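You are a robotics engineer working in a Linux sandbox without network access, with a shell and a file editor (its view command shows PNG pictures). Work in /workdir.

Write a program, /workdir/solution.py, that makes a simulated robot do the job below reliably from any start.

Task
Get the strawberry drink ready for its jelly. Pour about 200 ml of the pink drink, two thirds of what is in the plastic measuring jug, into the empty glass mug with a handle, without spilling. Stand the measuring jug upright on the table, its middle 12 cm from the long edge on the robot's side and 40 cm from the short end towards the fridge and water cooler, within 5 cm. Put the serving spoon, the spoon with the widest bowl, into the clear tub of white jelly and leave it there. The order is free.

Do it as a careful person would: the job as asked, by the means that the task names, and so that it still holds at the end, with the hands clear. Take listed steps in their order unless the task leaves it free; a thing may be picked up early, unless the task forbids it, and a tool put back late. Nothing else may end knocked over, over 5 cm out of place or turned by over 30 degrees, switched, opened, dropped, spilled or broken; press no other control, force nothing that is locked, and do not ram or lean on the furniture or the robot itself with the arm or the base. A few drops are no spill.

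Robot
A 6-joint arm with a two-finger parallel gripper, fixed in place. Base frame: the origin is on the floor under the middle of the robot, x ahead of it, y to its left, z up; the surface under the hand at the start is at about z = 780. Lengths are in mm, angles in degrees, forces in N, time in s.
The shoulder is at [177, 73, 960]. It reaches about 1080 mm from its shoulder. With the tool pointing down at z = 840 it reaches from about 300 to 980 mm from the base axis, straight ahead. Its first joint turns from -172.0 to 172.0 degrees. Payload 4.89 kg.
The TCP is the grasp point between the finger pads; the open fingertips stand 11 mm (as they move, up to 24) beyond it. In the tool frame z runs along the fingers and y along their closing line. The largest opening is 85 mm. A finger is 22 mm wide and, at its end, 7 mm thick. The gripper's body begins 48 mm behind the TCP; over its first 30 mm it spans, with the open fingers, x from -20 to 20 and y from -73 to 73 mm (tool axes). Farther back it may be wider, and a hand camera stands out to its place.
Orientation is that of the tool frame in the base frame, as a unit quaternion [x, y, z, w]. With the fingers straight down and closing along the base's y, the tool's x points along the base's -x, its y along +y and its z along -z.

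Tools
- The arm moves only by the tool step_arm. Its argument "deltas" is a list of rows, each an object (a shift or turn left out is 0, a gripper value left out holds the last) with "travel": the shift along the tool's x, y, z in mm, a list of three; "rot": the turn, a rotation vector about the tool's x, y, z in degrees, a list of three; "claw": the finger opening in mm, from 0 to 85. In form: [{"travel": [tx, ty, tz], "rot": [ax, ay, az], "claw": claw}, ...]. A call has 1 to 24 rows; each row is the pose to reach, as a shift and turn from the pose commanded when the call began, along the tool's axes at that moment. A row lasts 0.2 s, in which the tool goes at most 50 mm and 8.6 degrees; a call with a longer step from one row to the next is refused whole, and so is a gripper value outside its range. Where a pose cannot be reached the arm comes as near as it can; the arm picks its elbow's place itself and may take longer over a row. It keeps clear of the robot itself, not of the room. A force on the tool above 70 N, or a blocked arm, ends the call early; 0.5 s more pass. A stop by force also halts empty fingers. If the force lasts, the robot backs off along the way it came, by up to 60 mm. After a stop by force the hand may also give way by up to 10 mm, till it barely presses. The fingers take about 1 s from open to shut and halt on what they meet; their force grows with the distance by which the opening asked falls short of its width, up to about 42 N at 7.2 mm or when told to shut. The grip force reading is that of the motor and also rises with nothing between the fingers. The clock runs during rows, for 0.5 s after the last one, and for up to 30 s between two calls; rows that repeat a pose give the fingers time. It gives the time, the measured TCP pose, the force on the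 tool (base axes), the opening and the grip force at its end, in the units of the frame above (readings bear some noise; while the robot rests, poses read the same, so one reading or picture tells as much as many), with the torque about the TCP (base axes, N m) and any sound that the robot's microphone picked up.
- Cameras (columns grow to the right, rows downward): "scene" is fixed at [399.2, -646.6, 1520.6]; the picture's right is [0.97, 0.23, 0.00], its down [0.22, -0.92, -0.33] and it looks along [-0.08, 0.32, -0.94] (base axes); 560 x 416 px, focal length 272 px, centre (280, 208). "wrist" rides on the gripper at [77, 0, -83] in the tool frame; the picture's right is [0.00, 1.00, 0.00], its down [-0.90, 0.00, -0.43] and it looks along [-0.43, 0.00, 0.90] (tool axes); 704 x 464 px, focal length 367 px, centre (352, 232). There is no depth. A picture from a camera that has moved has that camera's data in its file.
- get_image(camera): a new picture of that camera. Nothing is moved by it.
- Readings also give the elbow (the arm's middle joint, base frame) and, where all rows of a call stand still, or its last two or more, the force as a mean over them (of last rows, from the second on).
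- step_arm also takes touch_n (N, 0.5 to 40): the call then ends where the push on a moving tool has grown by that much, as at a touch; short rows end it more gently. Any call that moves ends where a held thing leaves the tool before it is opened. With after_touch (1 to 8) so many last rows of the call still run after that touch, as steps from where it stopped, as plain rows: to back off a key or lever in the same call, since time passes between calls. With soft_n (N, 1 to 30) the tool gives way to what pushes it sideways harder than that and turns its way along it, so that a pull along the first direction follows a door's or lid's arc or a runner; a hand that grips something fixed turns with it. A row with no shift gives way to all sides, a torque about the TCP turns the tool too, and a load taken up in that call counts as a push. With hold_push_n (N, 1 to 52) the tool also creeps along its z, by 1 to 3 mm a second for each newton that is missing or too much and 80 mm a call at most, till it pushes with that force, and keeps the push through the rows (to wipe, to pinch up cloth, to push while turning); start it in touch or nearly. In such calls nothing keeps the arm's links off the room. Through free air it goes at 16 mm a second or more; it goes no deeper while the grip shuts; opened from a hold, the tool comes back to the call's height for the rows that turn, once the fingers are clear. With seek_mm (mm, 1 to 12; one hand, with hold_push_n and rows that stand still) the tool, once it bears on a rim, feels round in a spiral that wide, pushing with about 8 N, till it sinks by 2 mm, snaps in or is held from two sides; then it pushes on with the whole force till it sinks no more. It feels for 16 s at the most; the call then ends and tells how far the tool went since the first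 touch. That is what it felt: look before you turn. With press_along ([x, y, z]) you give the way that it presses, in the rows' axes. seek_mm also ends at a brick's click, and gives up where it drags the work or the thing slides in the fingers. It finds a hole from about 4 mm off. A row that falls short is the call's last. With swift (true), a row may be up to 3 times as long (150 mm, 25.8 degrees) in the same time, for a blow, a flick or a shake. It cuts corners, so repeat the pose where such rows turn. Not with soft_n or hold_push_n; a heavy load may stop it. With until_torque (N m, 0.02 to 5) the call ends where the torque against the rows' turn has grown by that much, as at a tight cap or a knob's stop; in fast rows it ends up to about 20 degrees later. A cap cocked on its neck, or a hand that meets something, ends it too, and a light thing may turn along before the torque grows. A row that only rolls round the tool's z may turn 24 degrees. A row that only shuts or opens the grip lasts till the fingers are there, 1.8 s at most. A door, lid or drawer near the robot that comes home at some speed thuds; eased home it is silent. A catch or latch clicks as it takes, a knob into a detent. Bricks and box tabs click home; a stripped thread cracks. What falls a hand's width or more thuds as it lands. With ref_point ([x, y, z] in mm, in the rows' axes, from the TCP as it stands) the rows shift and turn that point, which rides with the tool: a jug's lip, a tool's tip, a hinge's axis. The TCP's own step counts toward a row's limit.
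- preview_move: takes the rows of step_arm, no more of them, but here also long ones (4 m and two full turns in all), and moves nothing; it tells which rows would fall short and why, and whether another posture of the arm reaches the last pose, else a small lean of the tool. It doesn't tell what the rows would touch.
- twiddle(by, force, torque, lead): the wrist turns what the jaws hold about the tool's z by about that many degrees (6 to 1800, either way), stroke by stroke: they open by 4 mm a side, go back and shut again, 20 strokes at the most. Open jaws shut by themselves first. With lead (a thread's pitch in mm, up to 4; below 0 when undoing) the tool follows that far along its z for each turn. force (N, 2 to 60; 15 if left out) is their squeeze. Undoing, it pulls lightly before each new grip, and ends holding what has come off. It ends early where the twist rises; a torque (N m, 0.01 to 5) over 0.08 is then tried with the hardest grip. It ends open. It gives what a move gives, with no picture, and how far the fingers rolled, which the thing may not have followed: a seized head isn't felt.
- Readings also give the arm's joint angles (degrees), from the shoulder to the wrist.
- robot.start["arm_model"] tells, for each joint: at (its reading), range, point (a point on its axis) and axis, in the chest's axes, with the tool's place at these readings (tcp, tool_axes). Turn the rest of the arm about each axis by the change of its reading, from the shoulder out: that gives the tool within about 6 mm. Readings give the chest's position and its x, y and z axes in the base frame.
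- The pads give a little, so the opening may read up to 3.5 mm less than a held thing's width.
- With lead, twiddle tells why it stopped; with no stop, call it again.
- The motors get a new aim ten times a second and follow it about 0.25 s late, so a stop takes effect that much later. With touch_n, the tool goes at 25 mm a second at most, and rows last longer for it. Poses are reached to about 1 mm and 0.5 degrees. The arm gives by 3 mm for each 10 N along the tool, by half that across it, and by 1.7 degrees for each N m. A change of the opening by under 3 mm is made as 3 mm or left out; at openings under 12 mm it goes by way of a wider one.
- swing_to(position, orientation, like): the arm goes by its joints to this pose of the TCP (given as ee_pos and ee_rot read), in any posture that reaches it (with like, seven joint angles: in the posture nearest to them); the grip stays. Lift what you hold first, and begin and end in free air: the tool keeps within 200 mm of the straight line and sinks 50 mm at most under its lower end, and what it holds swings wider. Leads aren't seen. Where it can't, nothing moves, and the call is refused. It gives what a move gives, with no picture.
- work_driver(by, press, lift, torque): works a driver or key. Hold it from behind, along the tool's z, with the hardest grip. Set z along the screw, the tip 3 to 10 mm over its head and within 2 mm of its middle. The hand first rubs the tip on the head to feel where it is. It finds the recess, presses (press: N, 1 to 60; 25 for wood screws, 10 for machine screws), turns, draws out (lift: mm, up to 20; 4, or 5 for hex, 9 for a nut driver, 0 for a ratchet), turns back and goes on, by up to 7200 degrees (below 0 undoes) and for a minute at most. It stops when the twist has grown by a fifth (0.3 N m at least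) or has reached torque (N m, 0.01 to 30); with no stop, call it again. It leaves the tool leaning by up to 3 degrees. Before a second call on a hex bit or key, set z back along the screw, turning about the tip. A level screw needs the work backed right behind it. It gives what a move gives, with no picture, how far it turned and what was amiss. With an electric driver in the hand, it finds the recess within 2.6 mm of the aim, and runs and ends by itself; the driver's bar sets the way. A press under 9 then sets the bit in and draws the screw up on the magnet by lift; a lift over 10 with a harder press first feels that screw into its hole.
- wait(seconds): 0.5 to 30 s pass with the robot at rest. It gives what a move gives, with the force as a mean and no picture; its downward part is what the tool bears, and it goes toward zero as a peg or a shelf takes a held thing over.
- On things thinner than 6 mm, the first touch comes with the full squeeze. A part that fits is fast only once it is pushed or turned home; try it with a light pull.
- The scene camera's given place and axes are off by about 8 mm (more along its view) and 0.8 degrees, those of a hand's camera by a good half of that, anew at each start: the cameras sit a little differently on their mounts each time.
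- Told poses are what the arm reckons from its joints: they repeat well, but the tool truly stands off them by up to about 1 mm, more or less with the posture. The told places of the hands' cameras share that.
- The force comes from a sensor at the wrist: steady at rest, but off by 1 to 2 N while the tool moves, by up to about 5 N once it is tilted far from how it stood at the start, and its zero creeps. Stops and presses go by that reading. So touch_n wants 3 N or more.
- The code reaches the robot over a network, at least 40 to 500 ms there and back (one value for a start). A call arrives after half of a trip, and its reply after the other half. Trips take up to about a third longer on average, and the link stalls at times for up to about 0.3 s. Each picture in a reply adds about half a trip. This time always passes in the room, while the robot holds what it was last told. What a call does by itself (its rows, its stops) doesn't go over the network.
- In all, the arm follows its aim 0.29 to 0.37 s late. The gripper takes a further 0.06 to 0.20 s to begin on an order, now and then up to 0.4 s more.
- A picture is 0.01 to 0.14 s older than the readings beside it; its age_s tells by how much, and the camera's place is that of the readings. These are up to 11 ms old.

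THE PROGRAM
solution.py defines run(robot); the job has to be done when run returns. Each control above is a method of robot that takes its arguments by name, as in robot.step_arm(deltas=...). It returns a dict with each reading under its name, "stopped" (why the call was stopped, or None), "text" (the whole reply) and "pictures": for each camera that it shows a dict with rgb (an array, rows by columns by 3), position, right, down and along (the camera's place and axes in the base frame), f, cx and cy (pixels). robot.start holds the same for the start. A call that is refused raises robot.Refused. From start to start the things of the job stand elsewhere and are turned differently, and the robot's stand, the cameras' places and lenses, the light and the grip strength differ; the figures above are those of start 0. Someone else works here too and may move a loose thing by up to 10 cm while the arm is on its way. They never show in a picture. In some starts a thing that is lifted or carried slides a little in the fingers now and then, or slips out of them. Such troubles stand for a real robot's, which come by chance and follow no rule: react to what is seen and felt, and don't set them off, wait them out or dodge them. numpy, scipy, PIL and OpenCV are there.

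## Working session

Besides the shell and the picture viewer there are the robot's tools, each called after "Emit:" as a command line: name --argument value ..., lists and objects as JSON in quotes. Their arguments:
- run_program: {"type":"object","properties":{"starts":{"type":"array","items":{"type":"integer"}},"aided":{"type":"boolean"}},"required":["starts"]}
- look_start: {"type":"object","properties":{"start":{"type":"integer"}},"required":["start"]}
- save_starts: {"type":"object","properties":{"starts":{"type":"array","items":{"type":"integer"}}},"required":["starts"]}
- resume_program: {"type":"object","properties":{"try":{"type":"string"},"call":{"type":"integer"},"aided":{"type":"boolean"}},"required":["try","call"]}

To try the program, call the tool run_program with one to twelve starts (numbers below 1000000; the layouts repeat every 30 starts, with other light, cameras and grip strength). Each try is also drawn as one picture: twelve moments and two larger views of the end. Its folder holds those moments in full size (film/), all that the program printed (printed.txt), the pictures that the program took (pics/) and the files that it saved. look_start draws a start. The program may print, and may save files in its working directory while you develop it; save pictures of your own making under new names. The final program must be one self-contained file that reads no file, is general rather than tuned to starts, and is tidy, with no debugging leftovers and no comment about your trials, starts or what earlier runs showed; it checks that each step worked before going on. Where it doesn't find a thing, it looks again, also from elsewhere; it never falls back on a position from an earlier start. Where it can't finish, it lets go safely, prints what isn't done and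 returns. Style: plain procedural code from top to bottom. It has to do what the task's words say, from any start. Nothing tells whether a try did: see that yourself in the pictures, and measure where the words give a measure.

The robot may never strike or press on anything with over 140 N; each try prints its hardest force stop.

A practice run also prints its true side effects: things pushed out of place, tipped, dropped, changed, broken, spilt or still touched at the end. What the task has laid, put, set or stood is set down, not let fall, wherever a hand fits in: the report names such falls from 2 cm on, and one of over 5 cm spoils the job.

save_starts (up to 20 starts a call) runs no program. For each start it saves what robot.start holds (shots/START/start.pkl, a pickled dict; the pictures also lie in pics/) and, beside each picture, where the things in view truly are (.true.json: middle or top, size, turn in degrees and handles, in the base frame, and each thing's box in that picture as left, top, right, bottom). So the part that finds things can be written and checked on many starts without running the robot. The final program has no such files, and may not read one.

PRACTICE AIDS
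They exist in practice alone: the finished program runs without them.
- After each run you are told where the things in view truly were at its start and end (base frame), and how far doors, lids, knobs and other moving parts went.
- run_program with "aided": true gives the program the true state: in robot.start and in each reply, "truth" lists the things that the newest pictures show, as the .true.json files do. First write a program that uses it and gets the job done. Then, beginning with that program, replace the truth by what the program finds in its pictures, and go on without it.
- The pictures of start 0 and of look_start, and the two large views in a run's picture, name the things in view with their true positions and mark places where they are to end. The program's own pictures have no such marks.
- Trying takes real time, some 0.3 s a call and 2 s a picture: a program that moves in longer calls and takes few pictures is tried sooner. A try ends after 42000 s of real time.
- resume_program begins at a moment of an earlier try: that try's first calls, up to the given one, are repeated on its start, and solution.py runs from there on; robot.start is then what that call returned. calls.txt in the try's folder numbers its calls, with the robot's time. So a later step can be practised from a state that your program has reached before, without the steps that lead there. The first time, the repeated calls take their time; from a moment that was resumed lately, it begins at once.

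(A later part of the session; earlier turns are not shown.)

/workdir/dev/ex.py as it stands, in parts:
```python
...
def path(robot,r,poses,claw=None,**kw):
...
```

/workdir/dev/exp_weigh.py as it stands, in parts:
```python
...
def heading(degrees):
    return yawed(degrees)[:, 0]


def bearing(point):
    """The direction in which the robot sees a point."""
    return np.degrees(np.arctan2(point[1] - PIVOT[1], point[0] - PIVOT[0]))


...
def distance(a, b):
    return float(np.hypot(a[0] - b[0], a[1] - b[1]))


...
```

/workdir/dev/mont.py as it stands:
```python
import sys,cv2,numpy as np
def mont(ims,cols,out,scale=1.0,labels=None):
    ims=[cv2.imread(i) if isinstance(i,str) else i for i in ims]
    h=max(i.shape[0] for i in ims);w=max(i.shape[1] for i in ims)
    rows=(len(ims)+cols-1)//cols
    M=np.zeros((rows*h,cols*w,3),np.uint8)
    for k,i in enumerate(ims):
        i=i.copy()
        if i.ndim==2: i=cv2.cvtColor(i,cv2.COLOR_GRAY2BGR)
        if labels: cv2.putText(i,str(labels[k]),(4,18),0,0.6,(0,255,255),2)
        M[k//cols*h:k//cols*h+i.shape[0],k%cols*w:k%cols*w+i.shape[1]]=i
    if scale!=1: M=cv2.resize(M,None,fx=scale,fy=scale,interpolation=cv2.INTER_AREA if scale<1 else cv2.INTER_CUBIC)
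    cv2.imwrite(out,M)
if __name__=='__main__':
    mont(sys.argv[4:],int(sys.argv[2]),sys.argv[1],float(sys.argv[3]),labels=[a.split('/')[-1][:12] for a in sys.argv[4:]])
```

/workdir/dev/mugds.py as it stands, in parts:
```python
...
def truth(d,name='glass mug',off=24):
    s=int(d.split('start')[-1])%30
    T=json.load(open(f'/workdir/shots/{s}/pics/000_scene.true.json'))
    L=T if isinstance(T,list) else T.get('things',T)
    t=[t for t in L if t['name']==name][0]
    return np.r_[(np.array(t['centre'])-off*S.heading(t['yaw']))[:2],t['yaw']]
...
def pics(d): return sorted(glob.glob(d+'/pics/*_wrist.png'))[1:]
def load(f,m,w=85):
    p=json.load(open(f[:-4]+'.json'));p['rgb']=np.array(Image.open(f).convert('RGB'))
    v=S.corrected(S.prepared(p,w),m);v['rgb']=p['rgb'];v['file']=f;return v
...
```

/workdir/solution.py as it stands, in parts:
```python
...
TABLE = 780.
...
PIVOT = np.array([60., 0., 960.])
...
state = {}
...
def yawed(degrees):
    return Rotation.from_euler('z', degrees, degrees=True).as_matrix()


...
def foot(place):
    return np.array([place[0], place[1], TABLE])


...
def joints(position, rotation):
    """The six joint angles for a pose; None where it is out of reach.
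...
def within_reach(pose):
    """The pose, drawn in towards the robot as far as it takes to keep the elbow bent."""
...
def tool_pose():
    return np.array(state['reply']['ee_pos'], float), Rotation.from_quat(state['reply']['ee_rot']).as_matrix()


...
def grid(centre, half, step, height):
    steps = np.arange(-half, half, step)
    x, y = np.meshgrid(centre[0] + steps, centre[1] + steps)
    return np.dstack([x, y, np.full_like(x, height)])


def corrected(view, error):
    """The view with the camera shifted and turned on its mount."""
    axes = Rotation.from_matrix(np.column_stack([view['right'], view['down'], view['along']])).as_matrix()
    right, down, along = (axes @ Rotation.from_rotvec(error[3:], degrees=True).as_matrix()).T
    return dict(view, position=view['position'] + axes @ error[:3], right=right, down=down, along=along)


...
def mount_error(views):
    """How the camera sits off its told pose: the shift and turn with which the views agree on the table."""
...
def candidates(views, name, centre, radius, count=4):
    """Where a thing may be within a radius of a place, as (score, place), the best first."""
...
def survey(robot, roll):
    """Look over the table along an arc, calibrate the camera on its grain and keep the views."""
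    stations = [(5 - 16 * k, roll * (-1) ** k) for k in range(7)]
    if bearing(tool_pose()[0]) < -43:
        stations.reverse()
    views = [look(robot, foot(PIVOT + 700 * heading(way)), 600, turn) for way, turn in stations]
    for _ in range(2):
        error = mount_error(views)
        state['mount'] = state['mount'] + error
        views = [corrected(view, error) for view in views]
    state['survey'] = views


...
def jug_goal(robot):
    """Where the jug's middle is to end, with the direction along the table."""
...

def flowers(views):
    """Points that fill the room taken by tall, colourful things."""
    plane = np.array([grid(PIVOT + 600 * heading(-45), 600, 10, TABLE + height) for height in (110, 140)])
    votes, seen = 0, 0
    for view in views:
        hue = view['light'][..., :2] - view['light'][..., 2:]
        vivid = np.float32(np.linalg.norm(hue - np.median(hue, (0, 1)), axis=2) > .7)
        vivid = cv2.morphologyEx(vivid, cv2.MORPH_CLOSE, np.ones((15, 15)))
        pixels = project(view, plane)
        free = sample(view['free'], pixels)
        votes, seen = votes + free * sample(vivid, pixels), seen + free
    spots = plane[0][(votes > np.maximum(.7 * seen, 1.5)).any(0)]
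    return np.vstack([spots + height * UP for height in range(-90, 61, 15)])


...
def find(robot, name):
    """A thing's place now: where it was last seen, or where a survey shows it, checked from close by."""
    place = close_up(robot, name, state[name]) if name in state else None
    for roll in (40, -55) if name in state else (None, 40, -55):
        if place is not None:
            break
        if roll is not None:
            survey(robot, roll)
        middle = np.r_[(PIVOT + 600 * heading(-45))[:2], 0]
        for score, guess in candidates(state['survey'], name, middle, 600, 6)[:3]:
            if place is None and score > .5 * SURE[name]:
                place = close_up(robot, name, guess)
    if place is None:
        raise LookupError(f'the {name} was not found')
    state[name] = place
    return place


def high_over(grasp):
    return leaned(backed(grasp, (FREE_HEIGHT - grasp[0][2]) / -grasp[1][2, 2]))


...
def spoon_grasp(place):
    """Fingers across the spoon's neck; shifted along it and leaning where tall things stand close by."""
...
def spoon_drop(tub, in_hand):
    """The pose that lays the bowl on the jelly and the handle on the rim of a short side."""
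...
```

```bash
cd /workdir && cat dev/mugds.py; ls -d */ | head -50; ls tries 2>/dev/null | tail -30
```

```text
import sys,glob,json,re,os,pickle
sys.path.insert(0,'/workdir');sys.path.insert(0,'/workdir/dev')
import numpy as np,cv2,solution as S
from PIL import Image
RUNS=[d for p in ('034','037','042','046') for d in sorted(glob.glob(f'/workdir/runs/{p}_*'))]
def truth(d,name='glass mug',off=24):
    s=int(d.split('start')[-1])%30
    T=json.load(open(f'/workdir/shots/{s}/pics/000_scene.true.json'))
    L=T if isinstance(T,list) else T.get('things',T)
    t=[t for t in L if t['name']==name][0]
    return np.r_[(np.array(t['centre'])-off*S.heading(t['yaw']))[:2],t['yaw']]
def mount(d):
    if os.path.exists(d+'/m.npy'): return np.load(d+'/m.npy')
    for l in open(d+'/debug.txt'):
        if 'mount' in l: return np.array(eval(l.split('mount')[1]))
def pics(d): return sorted(glob.glob(d+'/pics/*_wrist.png'))[1:]
def load(f,m,w=85):
    p=json.load(open(f[:-4]+'.json'));p['rgb']=np.array(Image.open(f).convert('RGB'))
    v=S.corrected(S.prepared(p,w),m);v['rgb']=p['rgb'];v['file']=f;return v
def draw(im,v,P,c=(0,255,0),k=1):
    for u in S.project(v,np.array(P,float)):
        if abs(u).max()<3000: cv2.circle(im,tuple(np.round(((u+.5)*k-.5)*8).astype(int).tolist()),6,c,-1,cv2.LINE_AA,3)
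def crop(v,pt,half=130,k=2,over=None):
    im=cv2.resize(v['rgb'][...,::-1].copy(),None,fx=k,fy=k,interpolation=cv2.INTER_CUBIC)
    if over is not None: draw(im,v,over,k=k)
    u=S.project(v,np.array([pt]))[0]*k
    return cv2.getRectSubPix(im,(2*half*k,2*half*k),tuple(map(float,u)))
def dataset(d):
    P=pics(d)
    try: m=mount(d)
    except FileNotFoundError: m=None
    if m is None:
        f=d+'/m.npy'
        if not os.path.exists(f):
            V=[load(p,np.zeros(6)) for p in P[:7]];m=np.zeros(6)
            for _ in range(2):
                e=S.mount_error(V);m=m+e;V=[S.corrected(v,e) for v in V]
            np.save(f,m)
        m=np.load(f)
    return [load(p,m) for p in P[:7]],[load(p,m) for p in P[7:9]],truth(d)
dev/
pics/
runs/
shots/
start0/
view/
```

```bash
cd /workdir && ls shots; for s in 0 5 13; do python3 - <<EOF
import json
T=json.load(open('shots/$s/pics/000_scene.true.json'))
L=T if isinstance(T,list) else T.get('things',T)
for t in L: print($s,t['name'],t.get('centre'),t.get('top'),t.get('size'),t.get('yaw'))
EOF
done; cat runs/056_start24/printed.txt; cat runs/056_start24/calls.txt | cut -c1-200 | head -120; nproc
```

```text
0
1
10
11
12
13
14
15
16
17
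18
19
2
3
4
5
6
7
8
9
0 measuring jug [700.0, -307.0, 852.0] None [173.0, 120.0, 145.0] -163.0
0 glass mug [525.0, -467.0, 846.0] None [137.0, 88.0, 132.0] 59.0
0 table front strip None [442.0, -513.0, 780.0] [1120.0, 240.0] -135.0
0 serving spoon [170.0, -806.0, 791.0] None [268.0, 57.0, 21.0] 74.0
0 clear plastic tub [666.0, -644.0, 812.0] None [251.0, 178.0, 64.0] 43.0
5 measuring jug [670.0, -297.0, 852.0] None [173.0, 120.0, 145.0] -90.0
5 glass mug [435.0, -395.0, 846.0] None [137.0, 88.0, 132.0] 146.0
5 table front strip None [371.0, -442.0, 780.0] [1120.0, 240.0] -135.0
5 serving spoon [45.0, -778.0, 791.0] None [268.0, 57.0, 21.0] 5.0
5 clear plastic tub [631.0, -637.0, 812.0] None [251.0, 178.0, 64.0] -59.0
13 measuring jug [745.0, -198.0, 852.0] None [173.0, 120.0, 145.0] 119.0
13 glass mug [519.0, -445.0, 846.0] None [137.0, 88.0, 132.0] 19.0
13 table front strip None [442.0, -442.0, 780.0] [1120.0, 240.0] -135.0
13 serving spoon [280.0, -631.0, 791.0] None [268.0, 57.0, 21.0] 108.0
13 clear plastic tub [661.0, -633.0, 812.0] None [251.0, 178.0, 64.0] -49.0
put_spoon_in_tub: the spoon was not found
Not done: the serving spoon was not seen in the tub.
serve_drink: stopped in row 19: the held thing left the tool; the commanded pose is now the measured one
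1 5.0 s step_arm
2 5.5 s get_image
3 9.4 s step_arm
4 9.7 s get_image
5 13.2 s step_arm
6 13.6 s get_image
7 17.5 s step_arm
8 17.9 s get_image
9 21.3 s step_arm
10 21.7 s get_image
11 25.6 s step_arm
12 26.0 s get_image
13 29.2 s step_arm
14 29.6 s get_image
15 47.1 s step_arm
16 47.5 s get_image
17 51.5 s step_arm
18 51.9 s get_image
19 58.3 s step_arm
20 58.6 s get_image
21 62.7 s step_arm
22 63.1 s get_image
23 79.1 s step_arm
24 79.5 s get_image
25 83.6 s step_arm
26 84.0 s get_image
27 88.1 s step_arm
28 88.6 s get_image
29 90.4 s step_arm
30 94.2 s step_arm
31 94.7 s get_image
32 97.9 s step_arm
33 99.3 s step_arm
34 99.7 s get_image
35 101.3 s step_arm
36 105.2 s step_arm
37 105.6 s get_image
38 108.8 s step_arm
39 114.7 s step_arm
40 115.0 s get_image
41 118.7 s step_arm
42 119.1 s get_image
43 123.7 s step_arm
44 124.1 s get_image
45 127.7 s step_arm
46 128.2 s get_image
47 132.8 s step_arm
48 133.2 s get_image
49 136.9 s step_arm
50 137.3 s get_image
51 142.0 s step_arm
52 142.4 s get_image
53 164.5 s step_arm
54 164.9 s get_image
55 166.5 s step_arm
56 170.4 s step_arm
57 170.8 s get_image
58 174.1 s step_arm
59 175.9 s step_arm
60 176.3 s get_image
61 177.9 s step_arm
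62 181.7 s step_arm
63 182.2 s get_image
64 185.2 s step_arm
65 186.9 s step_arm
66 187.3 s get_image
67 189.0 s step_arm
68 192.8 s step_arm
69 193.1 s get_image
70 196.5 s step_arm
71 200.9 s step_arm
72 201.3 s get_image
73 207.0 s step_arm
74 207.5 s get_image
75 211.9 s step_arm
76 212.4 s get_image
77 218.0 s step_arm
78 218.4 s get_image
79 222.9 s step_arm
80 223.3 s get_image
81 228.9 s step_arm
82 229.3 s get_image
83 233.7 s step_arm
84 234.1 s get_image
85 252.6 s step_arm
86 256.5 s step_arm
87 256.9 s get_image
88 258.6 s step_arm
89 262.5 s step_arm
90 262.9 s get_image
91 266.1 s step_arm
92 267.9 s step_arm
93 268.3 s get_image
94 270.0 s step_arm
95 273.9 s step_arm
96 274.3 s get_image
97 277.6 s step_arm
98 280.2 s step_arm
99 280.6 s get_image
100 284.6 s step_arm
101 285.1 s get_image
102 289.0 s step_arm
103 291.4 s step_arm
104 293.7 s step_arm
105 297.5 s step_arm
106 297.9 s get_image
107 302.0 s step_arm
108 302.4 s get_image
109 304.7 s step_arm
110 306.2 s step_arm
111 306.6 s get_image
112 308.9 s step_arm
113 314.2 s step_arm
114 316.2 s step_arm
115 317.8 s step_arm
116 320.7 s step_arm
117 325.4 s step_arm
118 326.6 s step_arm
119 328.1 s step_arm
120 329.5 s step_arm
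2
```

Emit:
save_starts --starts '[20,21,22,23,24,25,26,27,28,29]'

```text
shots/20: start.pkl, pics/000_scene.true.json, pics/000_wrist.true.json
shots/21: start.pkl, pics/000_scene.true.json, pics/000_wrist.true.json
shots/22: start.pkl, pics/000_scene.true.json, pics/000_wrist.true.json
shots/23: start.pkl, pics/000_scene.true.json, pics/000_wrist.true.json
shots/24: start.pkl, pics/000_scene.true.json, pics/000_wrist.true.json
shots/25: start.pkl, pics/000_scene.true.json, pics/000_wrist.true.json
shots/26: start.pkl, pics/000_scene.true.json, pics/000_wrist.true.json
shots/27: start.pkl, pics/000_scene.true.json, pics/000_wrist.true.json
shots/28: start.pkl, pics/000_scene.true.json, pics/000_wrist.true.json
shots/29: start.pkl, pics/000_scene.true.json, pics/000_wrist.true.json
```

```bash
cd /workdir && cat > dev/layouts.py <<'EOF'
import sys;sys.path.insert(0,'/workdir')
import json,numpy as np,solution as S
for s in range(30):
    T=json.load(open(f'shots/{s}/pics/000_scene.true.json'))
    L=T if isinstance(T,list) else T.get('things',T)
    D={t['name']:t for t in L}
    st=np.array(D['table front strip']['top']);out=f'{s:2d} strip {st[:2]}'
    for n in ('measuring jug','glass mug','clear plastic tub','serving spoon'):
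        if n not in D: out+=f' | {n} missing';continue
        c=np.array(D[n]['centre']);a=(c-st)@S.heading(-135)+760;b=(c-st)@S.heading(-45)+120
        out+=f" | {n.split()[-1]} a{a:5.0f} b{b:4.0f} r{S.distance(c,S.PIVOT):4.0f} br{S.bearing(c):5.0f} y{D[n]['yaw']:5.0f}"
    print(out)
EOF
python3 dev/layouts.py; tail -n +120 runs/056_start24/calls.txt | tr '\n' ';'; ls runs/056_start24 runs/056_start24/film
```

```text
 0 strip [ 442. -513.] | jug a  432 b 157 r 710 br  -26 y -163 | mug a  669 b 146 r 659 br  -45 y   59 | tub a  694 b 371 r 884 br  -47 y   43 | spoon a 1160 b 135 r 813 br  -82 y   74
 1 strip [ 442. -442.] | jug a  421 b 124 r 657 br  -18 y  123 | mug a  599 b  56 r 532 br  -32 y  -34 | tub a  709 b 326 r 789 br  -44 y  -74 | spoon a  946 b 107 r 613 br  -67 y  112
 2 strip [ 442. -442.] | jug a  332 b  84 r 669 br  -10 y   51 | mug a  724 b  39 r 501 br  -46 y   44 | tub a  687 b 433 r 896 br  -43 y   38 | spoon a  879 b 236 r 717 br  -58 y   55
 3 strip [ 371. -442.] | jug a  322 b  95 r 614 br  -11 y  -70 | mug a  768 b 168 r 589 br  -55 y -173 | tub a  694 b 415 r 828 br  -47 y  149 | spoon a 1050 b  99 r 639 br  -82 y -136
 4 strip [ 442. -442.] | jug a  466 b 188 r 698 br  -24 y   44 | mug a  699 b 113 r 576 br  -43 y   57 | tub a  595 b 430 r 901 br  -37 y   30 | spoon a  993 b  79 r 608 br  -72 y -124
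 5 strip [ 371. -442.] | jug a  446 b 229 r 678 br  -26 y  -90 | mug a  682 b 132 r 545 br  -46 y  146 | tub a  714 b 442 r 855 br  -48 y  -59 | spoon a 1228 b 127 r 778 br  -91 y    5
 6 strip [ 407. -477.] | jug a  404 b 141 r 659 br  -21 y -170 | mug a  656 b 148 r 610 br  -44 y -122 | tub a  744 b 375 r 841 br  -50 y  -35 | spoon a 1213 b  87 r 774 br  -90 y -155
 7 strip [ 407. -477.] | jug a  351 b  61 r 613 br  -14 y   20 | mug a  783 b 108 r 582 br  -56 y  -64 | tub a  640 b 418 r 882 br  -43 y  -68 | spoon a 1245 b 127 r 825 br  -89 y    5
 8 strip [ 442. -442.] | jug a  507 b 162 r 660 br  -26 y   27 | mug a  684 b 128 r 592 br  -42 y  -61 | tub a  631 b 517 r 984 br  -40 y   45 | spoon a 1161 b  54 r 681 br  -86 y -119
 9 strip [ 371. -442.] | jug a  386 b 111 r 594 br  -17 y  -13 | mug a  778 b 196 r 618 br  -55 y -126 | tub a  700 b 432 r 845 br  -47 y   96 | spoon a 1201 b 182 r 799 br  -87 y   62
10 strip [ 407. -477.] | jug a  599 b 118 r 585 br  -38 y  -19 | mug a  795 b  44 r 522 br  -59 y -116 | tub a  617 b 352 r 816 br  -41 y   52 | spoon a 1252 b 126 r 829 br  -90 y  175
11 strip [ 407. -477.] | jug a  308 b 155 r 715 br  -15 y  143 | mug a  735 b 174 r 640 br  -51 y  146 | tub a  669 b 512 r 974 br  -45 y -138 | spoon a 1060 b  48 r 644 br  -82 y -150
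12 strip [ 407. -407.] | jug a  423 b  78 r 572 br  -14 y  101 | mug a  754 b 215 r 629 br  -48 y   64 | tub a  667 b 466 r 880 br  -42 y   86 | spoon a  858 b  30 r 465 br  -63 y -129
13 strip [ 442. -442.] | jug a  373 b 162 r 713 br  -16 y  119 | mug a  708 b 177 r 639 br  -44 y   19 | tub a  740 b 410 r 873 br  -46 y  -49 | spoon a 1008 b 139 r 668 br  -71 y  108
14 strip [ 407. -477.] | jug a  306 b  65 r 640 br  -11 y   19 | mug a  751 b 182 r 649 br  -52 y  -62 | tub a  578 b 385 r 853 br  -39 y   43 | spoon a  940 b 156 r 676 br  -69 y  162
15 strip [ 407. -477.] | jug a  588 b 214 r 681 br  -38 y  -59 | mug a  739 b 230 r 696 br  -51 y  -38 | tub a  659 b 469 r 931 br  -44 y  -35 | spoon a 1073 b 107 r 699 br  -80 y -100
16 strip [ 371. -442.] | jug a  434 b  95 r 559 br  -20 y   28 | mug a  816 b 101 r 534 br  -61 y  -68 | tub a  696 b 378 r 791 br  -47 y  -95 | spoon a 1115 b  96 r 677 br  -86 y  -76
17 strip [ 371. -513.] | jug a  469 b 129 r 610 br  -31 y   -8 | mug a  781 b  71 r 558 br  -62 y  -28 | tub a  589 b 414 r 877 br  -43 y   24 | spoon a 1155 b  56 r 747 br  -91 y   39
18 strip [ 407. -477.] | jug a  385 b 152 r 677 br  -20 y -161 | mug a  771 b 143 r 615 br  -55 y  132 | tub a  708 b 416 r 879 br  -48 y  -57 | spoon a 1113 b 122 r 735 br  -82 y  -70
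120 329.5 s step_arm;121 331.1 s step_arm;122 333.5 s step_arm;123 335.3 s step_arm;124 337.1 s step_arm;125 338.7 s step_arm;126 339.1 s get_image;127 343.1 s step_arm;128 343.5 s get_image;129 347.8 s step_arm;130 349.4 s step_arm;131 349.8 s get_image;132 352.1 s step_arm;133 357.3 s step_arm;134 359.2 s step_arm;135 360.8 s step_arm;136 362.7 s step_arm;137 363.9 s step_arm;138 366.2 s step_arm;139 368.0 s step_arm;140 370.5 s step_arm;141 372.1 s step_arm;142 373.7 s step_arm;143 375.5 s step_arm;144 375.9 s get_image;145 380.0 s step_arm;146 380.3 s get_image;147 384.2 s step_arm;148 384.6 s get_image;149 388.6 s step_arm;150 389.1 s get_image;151 393.3 s step_arm;152 397.6 s swing_to;153 400.3 s step_arm;154 400.7 s get_image;155 401.7 s preview_move;156 402.2 s preview_move;157 402.6 s preview_move;158 403.0 s preview_move;159 403.4 s preview_move;160 403.8 s preview_move;161 404.1 s preview_move;162 404.5 s preview_move;163 404.9 s preview_move;164 405.4 s preview_move;165 405.8 s preview_move;166 407.8 s step_arm;167 410.4 s step_arm;168 410.8 s get_image;169 412.8 s step_arm;170 413.2 s get_image;171 416.9 s step_arm;172 418.7 s step_arm;173 420.9 s step_arm;174 424.7 s step_arm;175 426.4 s step_arm;176 426.8 s get_image;177 430.5 s step_arm;178 433.5 s step_arm;179 438.2 s step_arm;180 444.1 s step_arm;181 446.5 s step_arm;182 449.8 s step_arm;183 454.9 s step_arm;184 457.9 s step_arm;185 461.7 s step_arm;186 465.7 s step_arm;187 469.3 s step_arm;188 470.9 s step_arm;189 473.3 s step_arm;190 475.7 s step_arm;191 477.7 s step_arm;192 479.5 s step_arm;193 479.9 s get_image;194 481.9 s step_arm;195 484.3 s step_arm;196 488.6 s swing_to;197 490.8 s step_arm;198 491.1 s get_image;199 495.2 s step_arm;200 495.6 s get_image;201 499.9 s step_arm;202 500.3 s get_image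;runs/056_start24:
calls.txt
film
film.png
m.npy
pics
printed.txt
solution.py

runs/056_start24/film:
00_0s.png
01_21s.png
02_79s.png
03_99s.png
04_124s.png
05_164s.png
06_207s.png
07_253s.png
08_298s.png
09_349s.png
10_434s.png
11_501s.pngTraceback (most recent call last):
  File "/workdir/dev/layouts.py", line 7, in <module>
    st=np.array(D['table front strip']['top']);out=f'{s:2d} strip {st[:2]}'
                ~^^^^^^^^^^^^^^^^^^^^^
KeyError: 'table front strip'
```

```bash
cd /workdir && sed -i "s/    st=np.array(D\['table front strip'\]\['top'\])/    st=np.array(D['table front strip']['top'] if 'table front strip' in D else [407,-477,780.])/" dev/layouts.py && python3 dev/layouts.py | tail -11; python3 dev/mont.py view/a.png 2 1 runs/056_start24/pics/126_wrist.png runs/056_start24/pics/128_wrist.png runs/056_start24/pics/111_wrist.png runs/056_start24/pics/144_wrist.png; ls runs/056_start24/pics | head -100 | tr '\n' ' '
```

```text
19 strip [ 407. -477.] | jug a  638 b  85 r 549 br  -42 y  102 | mug a  861 b  61 r 558 br  -65 y  -66 | tub a  656 b 435 r 897 br  -44 y -130 | spoon a 1160 b 105 r 751 br  -86 y  -24
20 strip [ 407. -477.] | jug a  435 b  77 r 588 br  -22 y  -38 | mug a  766 b 142 r 613 br  -54 y  156 | tub a  721 b 395 r 859 br  -49 y  179 | spoon a 1227 b  89 r 785 br  -90 y -101
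21 strip [ 371. -442.] | jug a  400 b 176 r 646 br  -21 y -110 | mug a  778 b 123 r 547 br  -57 y -107 | tub a  684 b 365 r 777 br  -46 y  101 | spoon a 1278 b 158 r 835 br  -92 y -108
22 strip [ 407. -477.] | jug a  447 b  97 r 602 br  -23 y -119 | mug a  748 b 153 r 621 br  -52 y -103 | tub a  640 b 387 r 850 br  -43 y  156 | spoon a  981 b  99 r 644 br  -74 y   39
23 strip [ 407. -477.] | jug a  373 b 118 r 651 br  -18 y  -55 | mug a  777 b  78 r 551 br  -56 y   73 | tub a  688 b 329 r 792 br  -46 y   85 | spoon a 1176 b 161 r 804 br  -84 y -157
24 strip [ 371. -513.] | jug a  473 b 185 r 664 br  -32 y   95 | mug a  816 b 148 r 642 br  -63 y  170 | tub a  599 b 441 r 904 br  -44 y -149 | spoon a 1265 b  49 r 826 br  -97 y   25
25 strip [ 371. -442.] | jug a  415 b 201 r 663 br  -23 y  138 | mug a  806 b  51 r 484 br  -62 y -159 | tub a  650 b 382 r 795 br  -44 y  171 | spoon a 1041 b 206 r 722 br  -76 y -134
26 strip [ 477. -477.] | jug a  334 b  70 r 697 br  -12 y  -38 | mug a  814 b 124 r 644 br  -54 y -156 | tub a  537 b 360 r 891 br  -33 y   51 | spoon a 1238 b  89 r 795 br  -86 y   35
27 strip [ 371. -442.] | jug a  457 b  72 r 528 br  -22 y  176 | mug a  633 b 166 r 579 br  -42 y  134 | tub a  591 b 363 r 779 br  -39 y   58 | spoon a  980 b 143 r 638 br  -74 y  159
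28 strip [ 407. -548.] | jug a  556 b 211 r 726 br  -40 y -115 | mug a  799 b  81 r 621 br  -62 y  162 | tub a  686 b 442 r 957 br  -49 y   46 | spoon a 1252 b  59 r 854 br  -93 y -108
29 strip [ 336. -477.] | jug a  427 b  68 r 517 br  -23 y  -41 | mug a  626 b  52 r 465 br  -46 y  -30 | tub a  606 b 360 r 773 br  -44 y   54 | spoon a 1230 b 128 r 817 br  -94 y   81
000_scene.json 000_scene.png 000_wrist.json 000_wrist.png 003_wrist.json 003_wrist.png 005_wrist.json 005_wrist.png 008_wrist.json 008_wrist.png 010_wrist.json 010_wrist.png 013_wrist.json 013_wrist.png 015_wrist.json 015_wrist.png 018_wrist.json 018_wrist.png 021_wrist.json 021_wrist.png 023_wrist.json 023_wrist.png 026_wrist.json 026_wrist.png 028_wrist.json 028_wrist.png 031_wrist.json 031_wrist.png 033_wrist.json 033_wrist.png 036_wrist.json 036_wrist.png 040_wrist.json 040_wrist.png 044_wrist.json 044_wrist.png 048_wrist.json 048_wrist.png 052_wrist.json 052_wrist.png 054_wrist.json 054_wrist.png 057_wrist.json 057_wrist.png 059_wrist.json 059_wrist.png 062_wrist.json 062_wrist.png 064_wrist.json 064_wrist.png 067_wrist.json 067_wrist.png 070_wrist.json 070_wrist.png 073_wrist.json 073_wrist.png 077_wrist.json 077_wrist.png 080_wrist.json 080_wrist.png 084_wrist.json 084_wrist.png 087_wrist.json 087_wrist.png 091_wrist.json 091_wrist.png 094_wrist.json 094_wrist.png 096_wrist.json 096_wrist.png 099_wrist.json 099_wrist.png 101_wrist.json 101_wrist.png 103_wrist.json 103_wrist.png 106_wrist.json 106_wrist.png 110_wrist.json 110_wrist.png 113_wrist.json 113_wrist.png 117_wrist.json 117_wrist.png 120_wrist.json 120_wrist.png 124_wrist.json 124_wrist.png 126_wrist.json 126_wrist.png 132_wrist.json 132_wrist.png 134_wrist.json 134_wrist.png 137_wrist.json 137_wrist.png 154_wrist.json 154_wrist.png 156_wrist.json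 156_wrist.png [ WARN:0@0.015] global loadsave.cpp:275 findDecoder imread_('runs/056_start24/pics/128_wrist.png'): can't open/read file: check file path/integrity
[ WARN:0@0.015] global loadsave.cpp:275 findDecoder imread_('runs/056_start24/pics/111_wrist.png'): can't open/read file: check file path/integrity
[ WARN:0@0.015] global loadsave.cpp:275 findDecoder imread_('runs/056_start24/pics/144_wrist.png'): can't open/read file: check file path/integrity
Traceback (most recent call last):
  File "/workdir/dev/mont.py", line 15, in <module>
    mont(sys.argv[4:],int(sys.argv[2]),sys.argv[1],float(sys.argv[3]),labels=[a.split('/')[-1][:12] for a in sys.argv[4:]])
    ~~~~^^^^^^^^^^^^^^^^^^^^^^^^^^^^^^^^^^^^^^^^^^^^^^^^^^^^^^^^^^^^^^^^^^^^^^^^^^^^^^^^^^^^^^^^^^^^^^^^^^^^^^^^^^^^^^^^^^^
  File "/workdir/dev/mont.py", line 4, in mont
    h=max(i.shape[0] for i in ims);w=max(i.shape[1] for i in ims)
  File "/workdir/dev/mont.py", line 4, in <genexpr>
    h=max(i.shape[0] for i in ims);w=max(i.shape[1] for i in ims)
          ^^^^^^^
AttributeError: 'NoneType' object has no attribute 'shape'
```

```bash
cd /workdir && ls runs/056_start24/pics/*.png | tail -22 | tr '\n' ' '; python3 dev/mont.py view/a.png 3 .7 runs/056_start24/pics/{134,137,154,156}_wrist.png runs/056_start24/pics/000_scene.png runs/056_start24/film/09_349s.png
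```

```text
runs/056_start24/pics/117_wrist.png runs/056_start24/pics/120_wrist.png runs/056_start24/pics/124_wrist.png runs/056_start24/pics/126_wrist.png runs/056_start24/pics/132_wrist.png runs/056_start24/pics/134_wrist.png runs/056_start24/pics/137_wrist.png runs/056_start24/pics/154_wrist.png runs/056_start24/pics/156_wrist.png runs/056_start24/pics/160_wrist.png runs/056_start24/pics/174_wrist.png runs/056_start24/pics/176_wrist.png runs/056_start24/pics/178_wrist.png runs/056_start24/pics/181_wrist.png runs/056_start24/pics/185_wrist.png runs/056_start24/pics/200_wrist.png runs/056_start24/pics/202_wrist.png runs/056_start24/pics/208_wrist.png runs/056_start24/pics/227_wrist.png runs/056_start24/pics/233_wrist.png runs/056_start24/pics/235_wrist.png runs/056_start24/pics/237_wrist.png 
```

View /workdir/view/a.png

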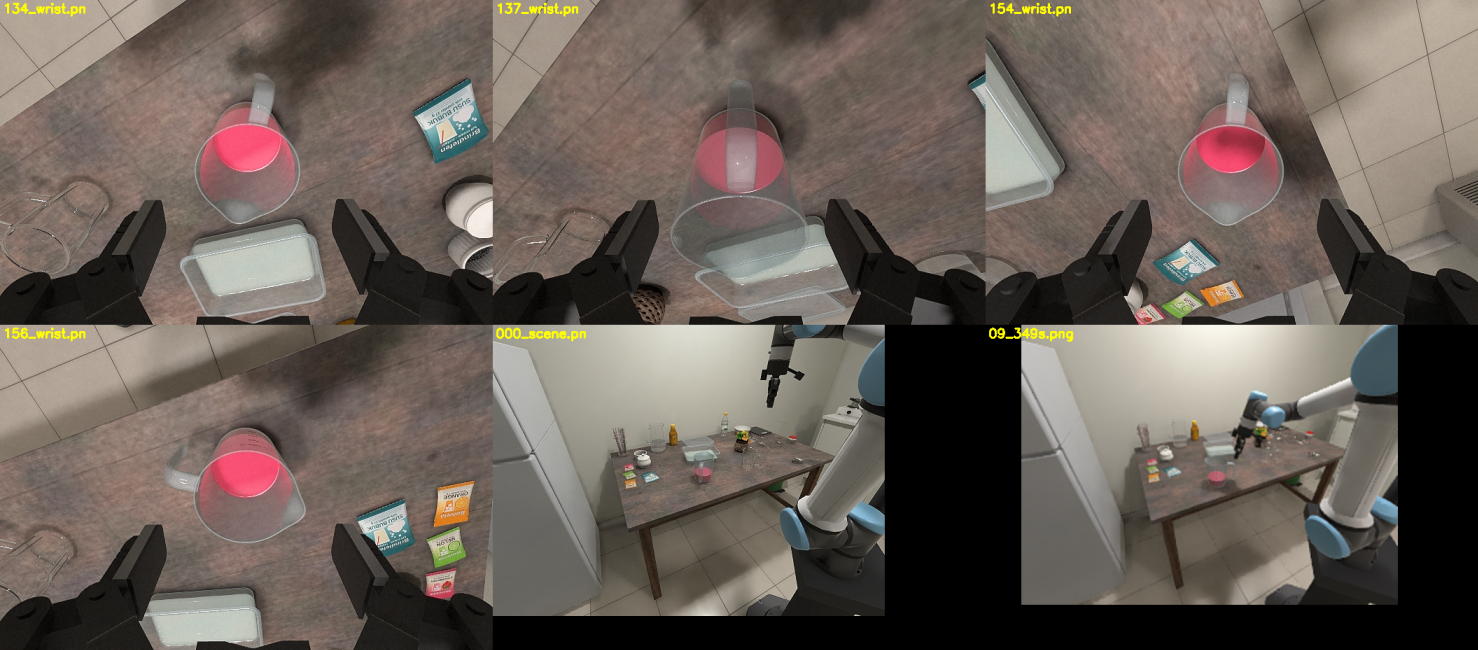

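```bash
cd /workdir && python3 - <<'EOF'
s=open('solution.py').read()
def rep(a,b):
    global s
    assert s.count(a)==1,a
    s=s.replace(a,b)
rep("for k in range(7)]\n    if bearing(tool_pose()[0]) < -43:","for k in range(8)]\n    if bearing(tool_pose()[0]) < -51:")
rep('''def flowers(views):
    """Points that fill the room taken by tall, colourful things."""
    plane = np.array([grid(PIVOT + 600 * heading(-45), 600, 10, TABLE + height) for height in (110, 140)])
''','''def work_area():
    """The middle and the radius of the part of the table that the arm reaches."""
    goal = state['goal']
    return np.r_[(foot(goal) + 400 * heading(goal[2]))[:2], 0], 680


def flowers(views):
    """Points that fill the room taken by tall, colourful things."""
    plane = np.array([grid(*work_area(), 10, TABLE + height) for height in (110, 140)])
''')
rep('''        middle = np.r_[(PIVOT + 600 * heading(-45))[:2], 0]
        for score, guess in candidates(state['survey'], name, middle, 600, 6)[:3]:
''','''        for score, guess in candidates(state['survey'], name, *work_area(), 6)[:3]:
''')
open('solution.py','w').write(s)
EOF
cat > dev/t_far2.py <<'EOF'
import sys,time;sys.path.insert(0,'/workdir/dev')
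from mugds import *
N={'spoon':('serving spoon',0),'mug':('glass mug',24),'tub':('clear plastic tub',0),'jug':('measuring jug',16.5)}
for s in map(int,sys.argv[1:]):
    d=f'/workdir/runs/056_start{s}';P=pics(d)
    if not os.path.exists(d+'/m.npy'):
        V=[load(p,np.zeros(6)) for p in P[:7]];m=np.zeros(6)
        for _ in range(2):
            e=S.mount_error(V);m=m+e;V=[S.corrected(v,e) for v in V]
        np.save(d+'/m.npy',m)
    V=[load(p,np.load(d+'/m.npy')) for p in P[:7]]
    S.state['survey']=V;S.state['goal']=S.jug_goal(None)
    F=S.flowers(V);print(s,'flowers',len(F),F.min(0).round(),F.max(0).round())
    for n,(full,off) in N.items():
        t=truth(d,full,off);t0=time.time();f=S.candidates(V,n,*S.work_area(),6)[:3]
        print('  ',n,[(round(a,2),round(S.distance(p,t))) for a,p in f],round(time.time()-t0,1),flush=True)
EOF
(python3 dev/t_far2.py 20 21 22 23 24 > /tmp/a.txt 2>&1 & python3 dev/t_far2.py 25 26 27 28 29 > /tmp/b.txt 2>&1; wait); cat /tmp/a.txt /tmp/b.txt
```

```text
20 flowers 2244 [   64. -1061.   800.] [ 954. -651.  950.]
   spoon [(np.float64(0.56), 0), (np.float64(0.32), 810), (np.float64(0.31), 616)] 11.3
   mug [(np.float64(0.38), 1), (np.float64(0.27), 329), (np.float64(0.2), 590)] 6.8
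   tub [(np.float64(0.78), 1), (np.float64(0.37), 51), (np.float64(0.01), 294)] 2.4
   jug [(np.float64(0.63), 1), (np.float64(0.16), 294), (np.float64(0.15), 764)] 1.7
21 flowers 2299 [   29. -1038.   800.] [929. -98. 950.]
   spoon [(np.float64(0.56), 3), (np.float64(0.34), 1133), (np.float64(0.32), 552)] 12.5
   mug [(np.float64(0.39), 2), (np.float64(0.22), 604), (np.float64(0.19), 368)] 6.2
   tub [(np.float64(0.82), 2), (np.float64(0.46), 37), (np.float64(0.03), 283)] 2.7
   jug [(np.float64(0.63), 1), (np.float64(0.16), 874), (np.float64(0.15), 766)] 1.6
22 flowers 2178 [   65. -1064.   800.] [ 965. -664.  950.]
   spoon [(np.float64(0.56), 2), (np.float64(0.42), 574), (np.float64(0.29), 815)] 12.3
   mug [(np.float64(0.4), 5), (np.float64(0.28), 290), (np.float64(0.18), 487)] 6.1
   tub [(np.float64(0.8), 3), (np.float64(0.42), 51), (np.float64(0.39), 42)] 2.4
   jug [(np.float64(0.65), 3), (np.float64(0.17), 857), (np.float64(0.16), 756)] 1.6
23 flowers 2211 [   60. -1064.   800.] [ 960. -654.  950.]
   spoon [(np.float64(0.64), 5), (np.float64(0.32), 61), (np.float64(0.28), 526)] 11.5
   mug [(np.float64(0.33), 0), (np.float64(0.21), 418), (np.float64(0.18), 645)] 6.5
   tub [(np.float64(0.81), 5), (np.float64(0.03), 233)] 2.6
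   jug [(np.float64(0.66), 3), (np.float64(0.16), 210), (np.float64(0.15), 826)] 1.6
24 flowers 2849 [   30. -1097.   800.] [ 970. -687.  950.]
   spoon [(np.float64(0.5), 1), (np.float64(0.46), 680), (np.float64(0.37), 770)] 11.5
   mug [(np.float64(0.41), 2), (np.float64(0.19), 320), (np.float64(0.17), 655)] 5.8
   tub [(np.float64(0.79), 2), (np.float64(0.02), 373)] 2.4
   jug [(np.float64(0.72), 1), (np.float64(0.17), 538), (np.float64(0.16), 114)] 1.6
25 flowers 2398 [   31. -1039.   800.] [ 951. -199.  950.]
   spoon [(np.float64(0.68), 3), (np.float64(0.32), 153), (np.float64(0.31), 63)] 11.7
   mug [(np.float64(0.41), 3), (np.float64(0.26), 649), (np.float64(0.18), 401)] 6.2
   tub [(np.float64(0.82), 2), (np.float64(0.46), 37), (np.float64(0.43), 35)] 2.6
   jug [(np.float64(0.68), 1), (np.float64(0.2), 824), (np.float64(0.15), 724)] 1.6
26 flowers 1815 [ 464. -895.  800.] [ 594. -715.  950.]
   spoon [(np.float64(0.62), 3), (np.float64(0.5), 829), (np.float64(0.41), 671)] 11.2
   mug [(np.float64(0.37), 2), (np.float64(0.2), 443), (np.float64(0.19), 319)] 6.4
   tub [(np.float64(0.82), 3), (np.float64(0.45), 42), (np.float64(0.41), 39)] 2.4
   jug [(np.float64(0.66), 2), (np.float64(0.13), 874), (np.float64(0.12), 297)] 1.7
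27 flowers 2376 [   30. -1029.   800.] [ 950. -199.  950.]
   spoon [(np.float64(0.63), 2), (np.float64(0.43), 537), (np.float64(0.37), 388)] 11.4
   mug [(np.float64(0.45), 3), (np.float64(0.3), 232), (np.float64(0.2), 483)] 6.7
   tub [(np.float64(0.84), 1), (np.float64(0.47), 30), (np.float64(0.03), 319)] 2.5
   jug [(np.float64(0.68), 1), (np.float64(0.18), 864), (np.float64(0.14), 774)] 1.6
28 flowers 2321 [ 394. -973.  800.] [ 954. -213.  950.]
   spoon [(np.float64(0.54), 4), (np.float64(0.39), 656), (np.float64(0.35), 28)] 11.3
   mug [(np.float64(0.41), 1), (np.float64(0.2), 369), (np.float64(0.15), 344)] 6.1
   tub [(np.float64(0.77), 2), (np.float64(0.05), 343)] 2.5
   jug [(np.float64(0.68), 3), (np.float64(0.25), 594), (np.float64(0.17), 157)] 1.6
29 flowers 2695 [    2. -1063.   800.] [ 942. -663.  950.]
   spoon [(np.float64(0.56), 3), (np.float64(0.38), 759), (np.float64(0.34), 570)] 11.6
   mug [(np.float64(0.5), 2), (np.float64(0.27), 219), (np.float64(0.16), 525)] 6.5
   tub [(np.float64(0.84), 1), (np.float64(0.38), 42), (np.float64(0.03), 317)] 2.6
   jug [(np.float64(0.64), 3), (np.float64(0.16), 797), (np.float64(0.14), 765)] 1.7
```

```bash
cd /workdir && cat > dev/t_reach.py <<'EOF'
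import sys,time;sys.path.insert(0,'/workdir/dev')
from mugds import *
rng=np.random.default_rng(0);bad=0;n=0;L=[]
for s in range(30):
    d=f'x_start{s}'
    S.state.update(mug=truth(d),tub=truth(d,'clear plastic tub',0),flowers=np.array([[2000,2000,0.]]))
    sp=truth(d,'serving spoon',0)
    for k in range(12):
        p=sp+np.r_[100*S.heading(30*k)[:2],rng.uniform(-30,30)]
        n+=1
        try:
            g=S.spoon_grasp(p);back=S.yawed(-p[2])
            S.spoon_drop(S.state['tub'],(back@(g[0]-S.foot(p)),back@g[1]))
            assert S.joints(*S.within_reach(S.high_over(g))) is not None
            L.append((np.degrees(np.arccos(-g[1][2,2])),S.distance(p,S.PIVOT)))
        except Exception as e: bad+=1;print(s,p.round(),e)
L=np.array(L);print(n,bad,L[np.argsort(-L[:,0])[:5]].round())
EOF
python3 dev/t_reach.py; cp solution.py dev/solution_v8.py
```

```text
360 0 [[ 18. 578.]
 [ 18. 519.]
 [ 18. 618.]
 [ 18. 678.]
 [ 18. 552.]]/workdir/dev/t_reach.py:15: RuntimeWarning: invalid value encountered in arccos
  L.append((np.degrees(np.arccos(-g[1][2,2])),S.distance(p,S.PIVOT)))
```

Emit:
run_program --starts '[51,54,58,59,50,56]'

```text
start 51: the program ran to its end; ended at 372 s after 172 calls; force stops 0; side effects: none; picture: runs/058_start51/film.png
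truly, at the start (base frame, mm): measuring jug middle [665.0, -227.0, 852.0], turned -110.0 degrees; glass mug middle [360.0, -457.0, 846.0], turned -107.0 degrees; serving spoon middle [32.0, -835.0, 791.0], turned -108.0 degrees; clear plastic tub middle [599.0, -561.0, 812.0], turned 101.0 degrees
truly, at the end (base frame, mm): measuring jug middle [616.0, -186.0, 852.0], turned -150.0 degrees; glass mug middle [360.0, -457.0, 846.0], turned -107.0 degrees; serving spoon middle [593.0, -597.0, 832.0], turned 104.0 degrees; clear plastic tub middle [599.0, -561.0, 812.0], turned 101.0 degrees; coconut jelly middle [600.0, -561.0, 790.0]; artificial flower bunch middle [425.0, -768.0, 877.0], turned -135.0 degrees
truly, parts that move: dial turns from 0 (shut) to 355 (open) degrees: 0 at the start, 0 to 0 on the way, 0 at the end
put_spoon_in_tub: stopped in row 11: the held thing left the tool; the commanded pose is now the measured one
put_spoon_in_tub: stopped in row 10: the held thing left the tool; the commanded pose is now the measured one

start 54: the program ran to its end; ended at 278 s after 126 calls; force stops 0; side effects: none; picture: runs/058_start54/film.png
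truly, at the start (base frame, mm): measuring jug middle [620.0, -356.0, 852.0], turned 95.0 degrees; glass mug middle [351.0, -572.0, 846.0], turned 170.0 degrees; table front strip top [371.0, -513.0, 780.0], turned -135.0 degrees; serving spoon middle [-36.0, -820.0, 791.0], turned 25.0 degrees; clear plastic tub middle [712.0, -626.0, 812.0], turned -149.0 degrees
truly, at the end (base frame, mm): measuring jug middle [617.0, -259.0, 852.0], turned -152.0 degrees; glass mug middle [351.0, -572.0, 846.0], turned 170.0 degrees; table front strip top [371.0, -513.0, 780.0], turned -135.0 degrees; serving spoon middle [732.0, -594.0, 831.0], turned -148.0 degrees; clear plastic tub middle [712.0, -626.0, 812.0], turned -149.0 degrees; artificial flower bunch middle [425.0, -839.0, 877.0], turned -135.0 degrees; woven flower basket middle [440.0, -843.0, 826.0], turned -135.0 degrees
truly, parts that move: golden syrup bottle flip lid turns from 0 (shut) to 150 (open) degrees: -0 at the start, -0 to -0 on the way, -0 at the end; dial turns from 0 (shut) to 355 (open) degrees: 0 at the start, 0 to 0 on the way, 0 at the end

start 58: the program ran to its end; ended at 397 s after 178 calls; force stops 0; side effects: none; picture: runs/058_start58/film.png
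truly, at the start (base frame, mm): measuring jug middle [615.0, -468.0, 852.0], turned -115.0 degrees; glass mug middle [352.0, -548.0, 846.0], turned 162.0 degrees; table front strip top [407.0, -548.0, 780.0], turned -135.0 degrees; serving spoon middle [16.0, -853.0, 791.0], turned -108.0 degrees; clear plastic tub middle [687.0, -723.0, 812.0], turned 46.0 degrees
truly, at the end (base frame, mm): measuring jug middle [648.0, -293.0, 852.0], turned -150.0 degrees; glass mug middle [352.0, -548.0, 846.0], turned 162.0 degrees; table front strip top [407.0, -548.0, 780.0], turned -135.0 degrees; serving spoon middle [712.0, -676.0, 833.0], turned -131.0 degrees; clear plastic tub middle [687.0, -723.0, 812.0], turned 46.0 degrees; artificial flower bunch middle [461.0, -874.0, 877.0], turned -135.0 degrees
truly, parts that move: dial turns from 0 (shut) to 355 (open) degrees: 0 at the start, 0 to 0 on the way, 0 at the end; golden syrup bottle flip lid turns from 0 (shut) to 150 (open) degrees: -0 at the start, -0 to -0 on the way, -0 at the end
put_spoon_in_tub: stopped in row 8: the held thing left the tool; the commanded pose is now the measured one
put_spoon_in_tub: stopped in row 6: the held thing left the tool; the commanded pose is now the measured one

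start 59: the program ran to its end; ended at 317 s after 128 calls; force stops 0; side effects: none; picture: runs/058_start59/film.png
truly, at the start (base frame, mm): measuring jug middle [535.0, -205.0, 852.0], turned -41.0 degrees; glass mug middle [383.0, -334.0, 846.0], turned -30.0 degrees; table front strip top [336.0, -477.0, 780.0], turned -135.0 degrees; serving spoon middle [10.0, -815.0, 791.0], turned 81.0 degrees; clear plastic tub middle [615.0, -538.0, 812.0], turned 54.0 degrees
truly, at the end (base frame, mm): measuring jug middle [590.0, -213.0, 852.0], turned -151.0 degrees; glass mug middle [383.0, -334.0, 846.0], turned -30.0 degrees; table front strip top [336.0, -477.0, 780.0], turned -135.0 degrees; serving spoon middle [577.0, -555.0, 832.0], turned 53.0 degrees; clear plastic tub middle [615.0, -538.0, 812.0], turned 54.0 degrees
truly, parts that move: dial turns from 0 (shut) to 355 (open) degrees: 0 at the start, 0 to 0 on the way, 0 at the end

start 50: the program ran to its end; ended at 325 s after 132 calls; force stops 0; side effects: none; picture: runs/058_start50/film.png
truly, at the start (base frame, mm): measuring jug middle [606.0, -217.0, 852.0], turned -38.0 degrees; glass mug middle [418.0, -497.0, 846.0], turned 156.0 degrees; serving spoon middle [55.0, -785.0, 791.0], turned -101.0 degrees; clear plastic tub middle [629.0, -644.0, 812.0], turned 179.0 degrees
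truly, at the end (base frame, mm): measuring jug middle [648.0, -223.0, 852.0], turned -157.0 degrees; glass mug middle [418.0, -497.0, 846.0], turned 156.0 degrees; table front strip top [407.0, -477.0, 780.0], turned -135.0 degrees; serving spoon middle [576.0, -629.0, 833.0], turned 0.0 degrees; clear plastic tub middle [629.0, -644.0, 812.0], turned 179.0 degrees; artificial flower bunch middle [461.0, -803.0, 877.0], turned -135.0 degrees; coconut jelly middle [630.0, -643.0, 790.0]; woven flower basket middle [476.0, -807.0, 826.0], turned -135.0 degrees
truly, parts that move: dial turns from 0 (shut) to 355 (open) degrees: 0 at the start, 0 to 0 on the way, 0 at the end

start 56: the program ran to its end; ended at 276 s after 127 calls; force stops 0; side effects: none; picture: runs/058_start56/film.png
truly, at the start (base frame, mm): measuring jug middle [743.0, -140.0, 852.0], turned -38.0 degrees; glass mug middle [442.0, -518.0, 846.0], turned -156.0 degrees; table front strip top [477.0, -477.0, 780.0], turned -135.0 degrees; serving spoon middle [117.0, -793.0, 791.0], turned 35.0 degrees; clear plastic tub middle [805.0, -489.0, 812.0], turned 51.0 degrees
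truly, at the end (base frame, mm): measuring jug middle [725.0, -225.0, 852.0], turned -151.0 degrees; glass mug middle [442.0, -518.0, 846.0], turned -156.0 degrees; table front strip top [477.0, -477.0, 780.0], turned -135.0 degrees; serving spoon middle [769.0, -503.0, 831.0], turned 51.0 degrees; clear plastic tub middle [805.0, -489.0, 812.0], turned 51.0 degrees; artificial flower bunch middle [531.0, -803.0, 877.0], turned -135.0 degrees; woven flower basket middle [547.0, -807.0, 826.0], turned -135.0 degrees
truly, parts that move: dial turns from 0 (shut) to 355 (open) degrees: 0 at the start, 0 to 0 on the way, 0 at the end
```

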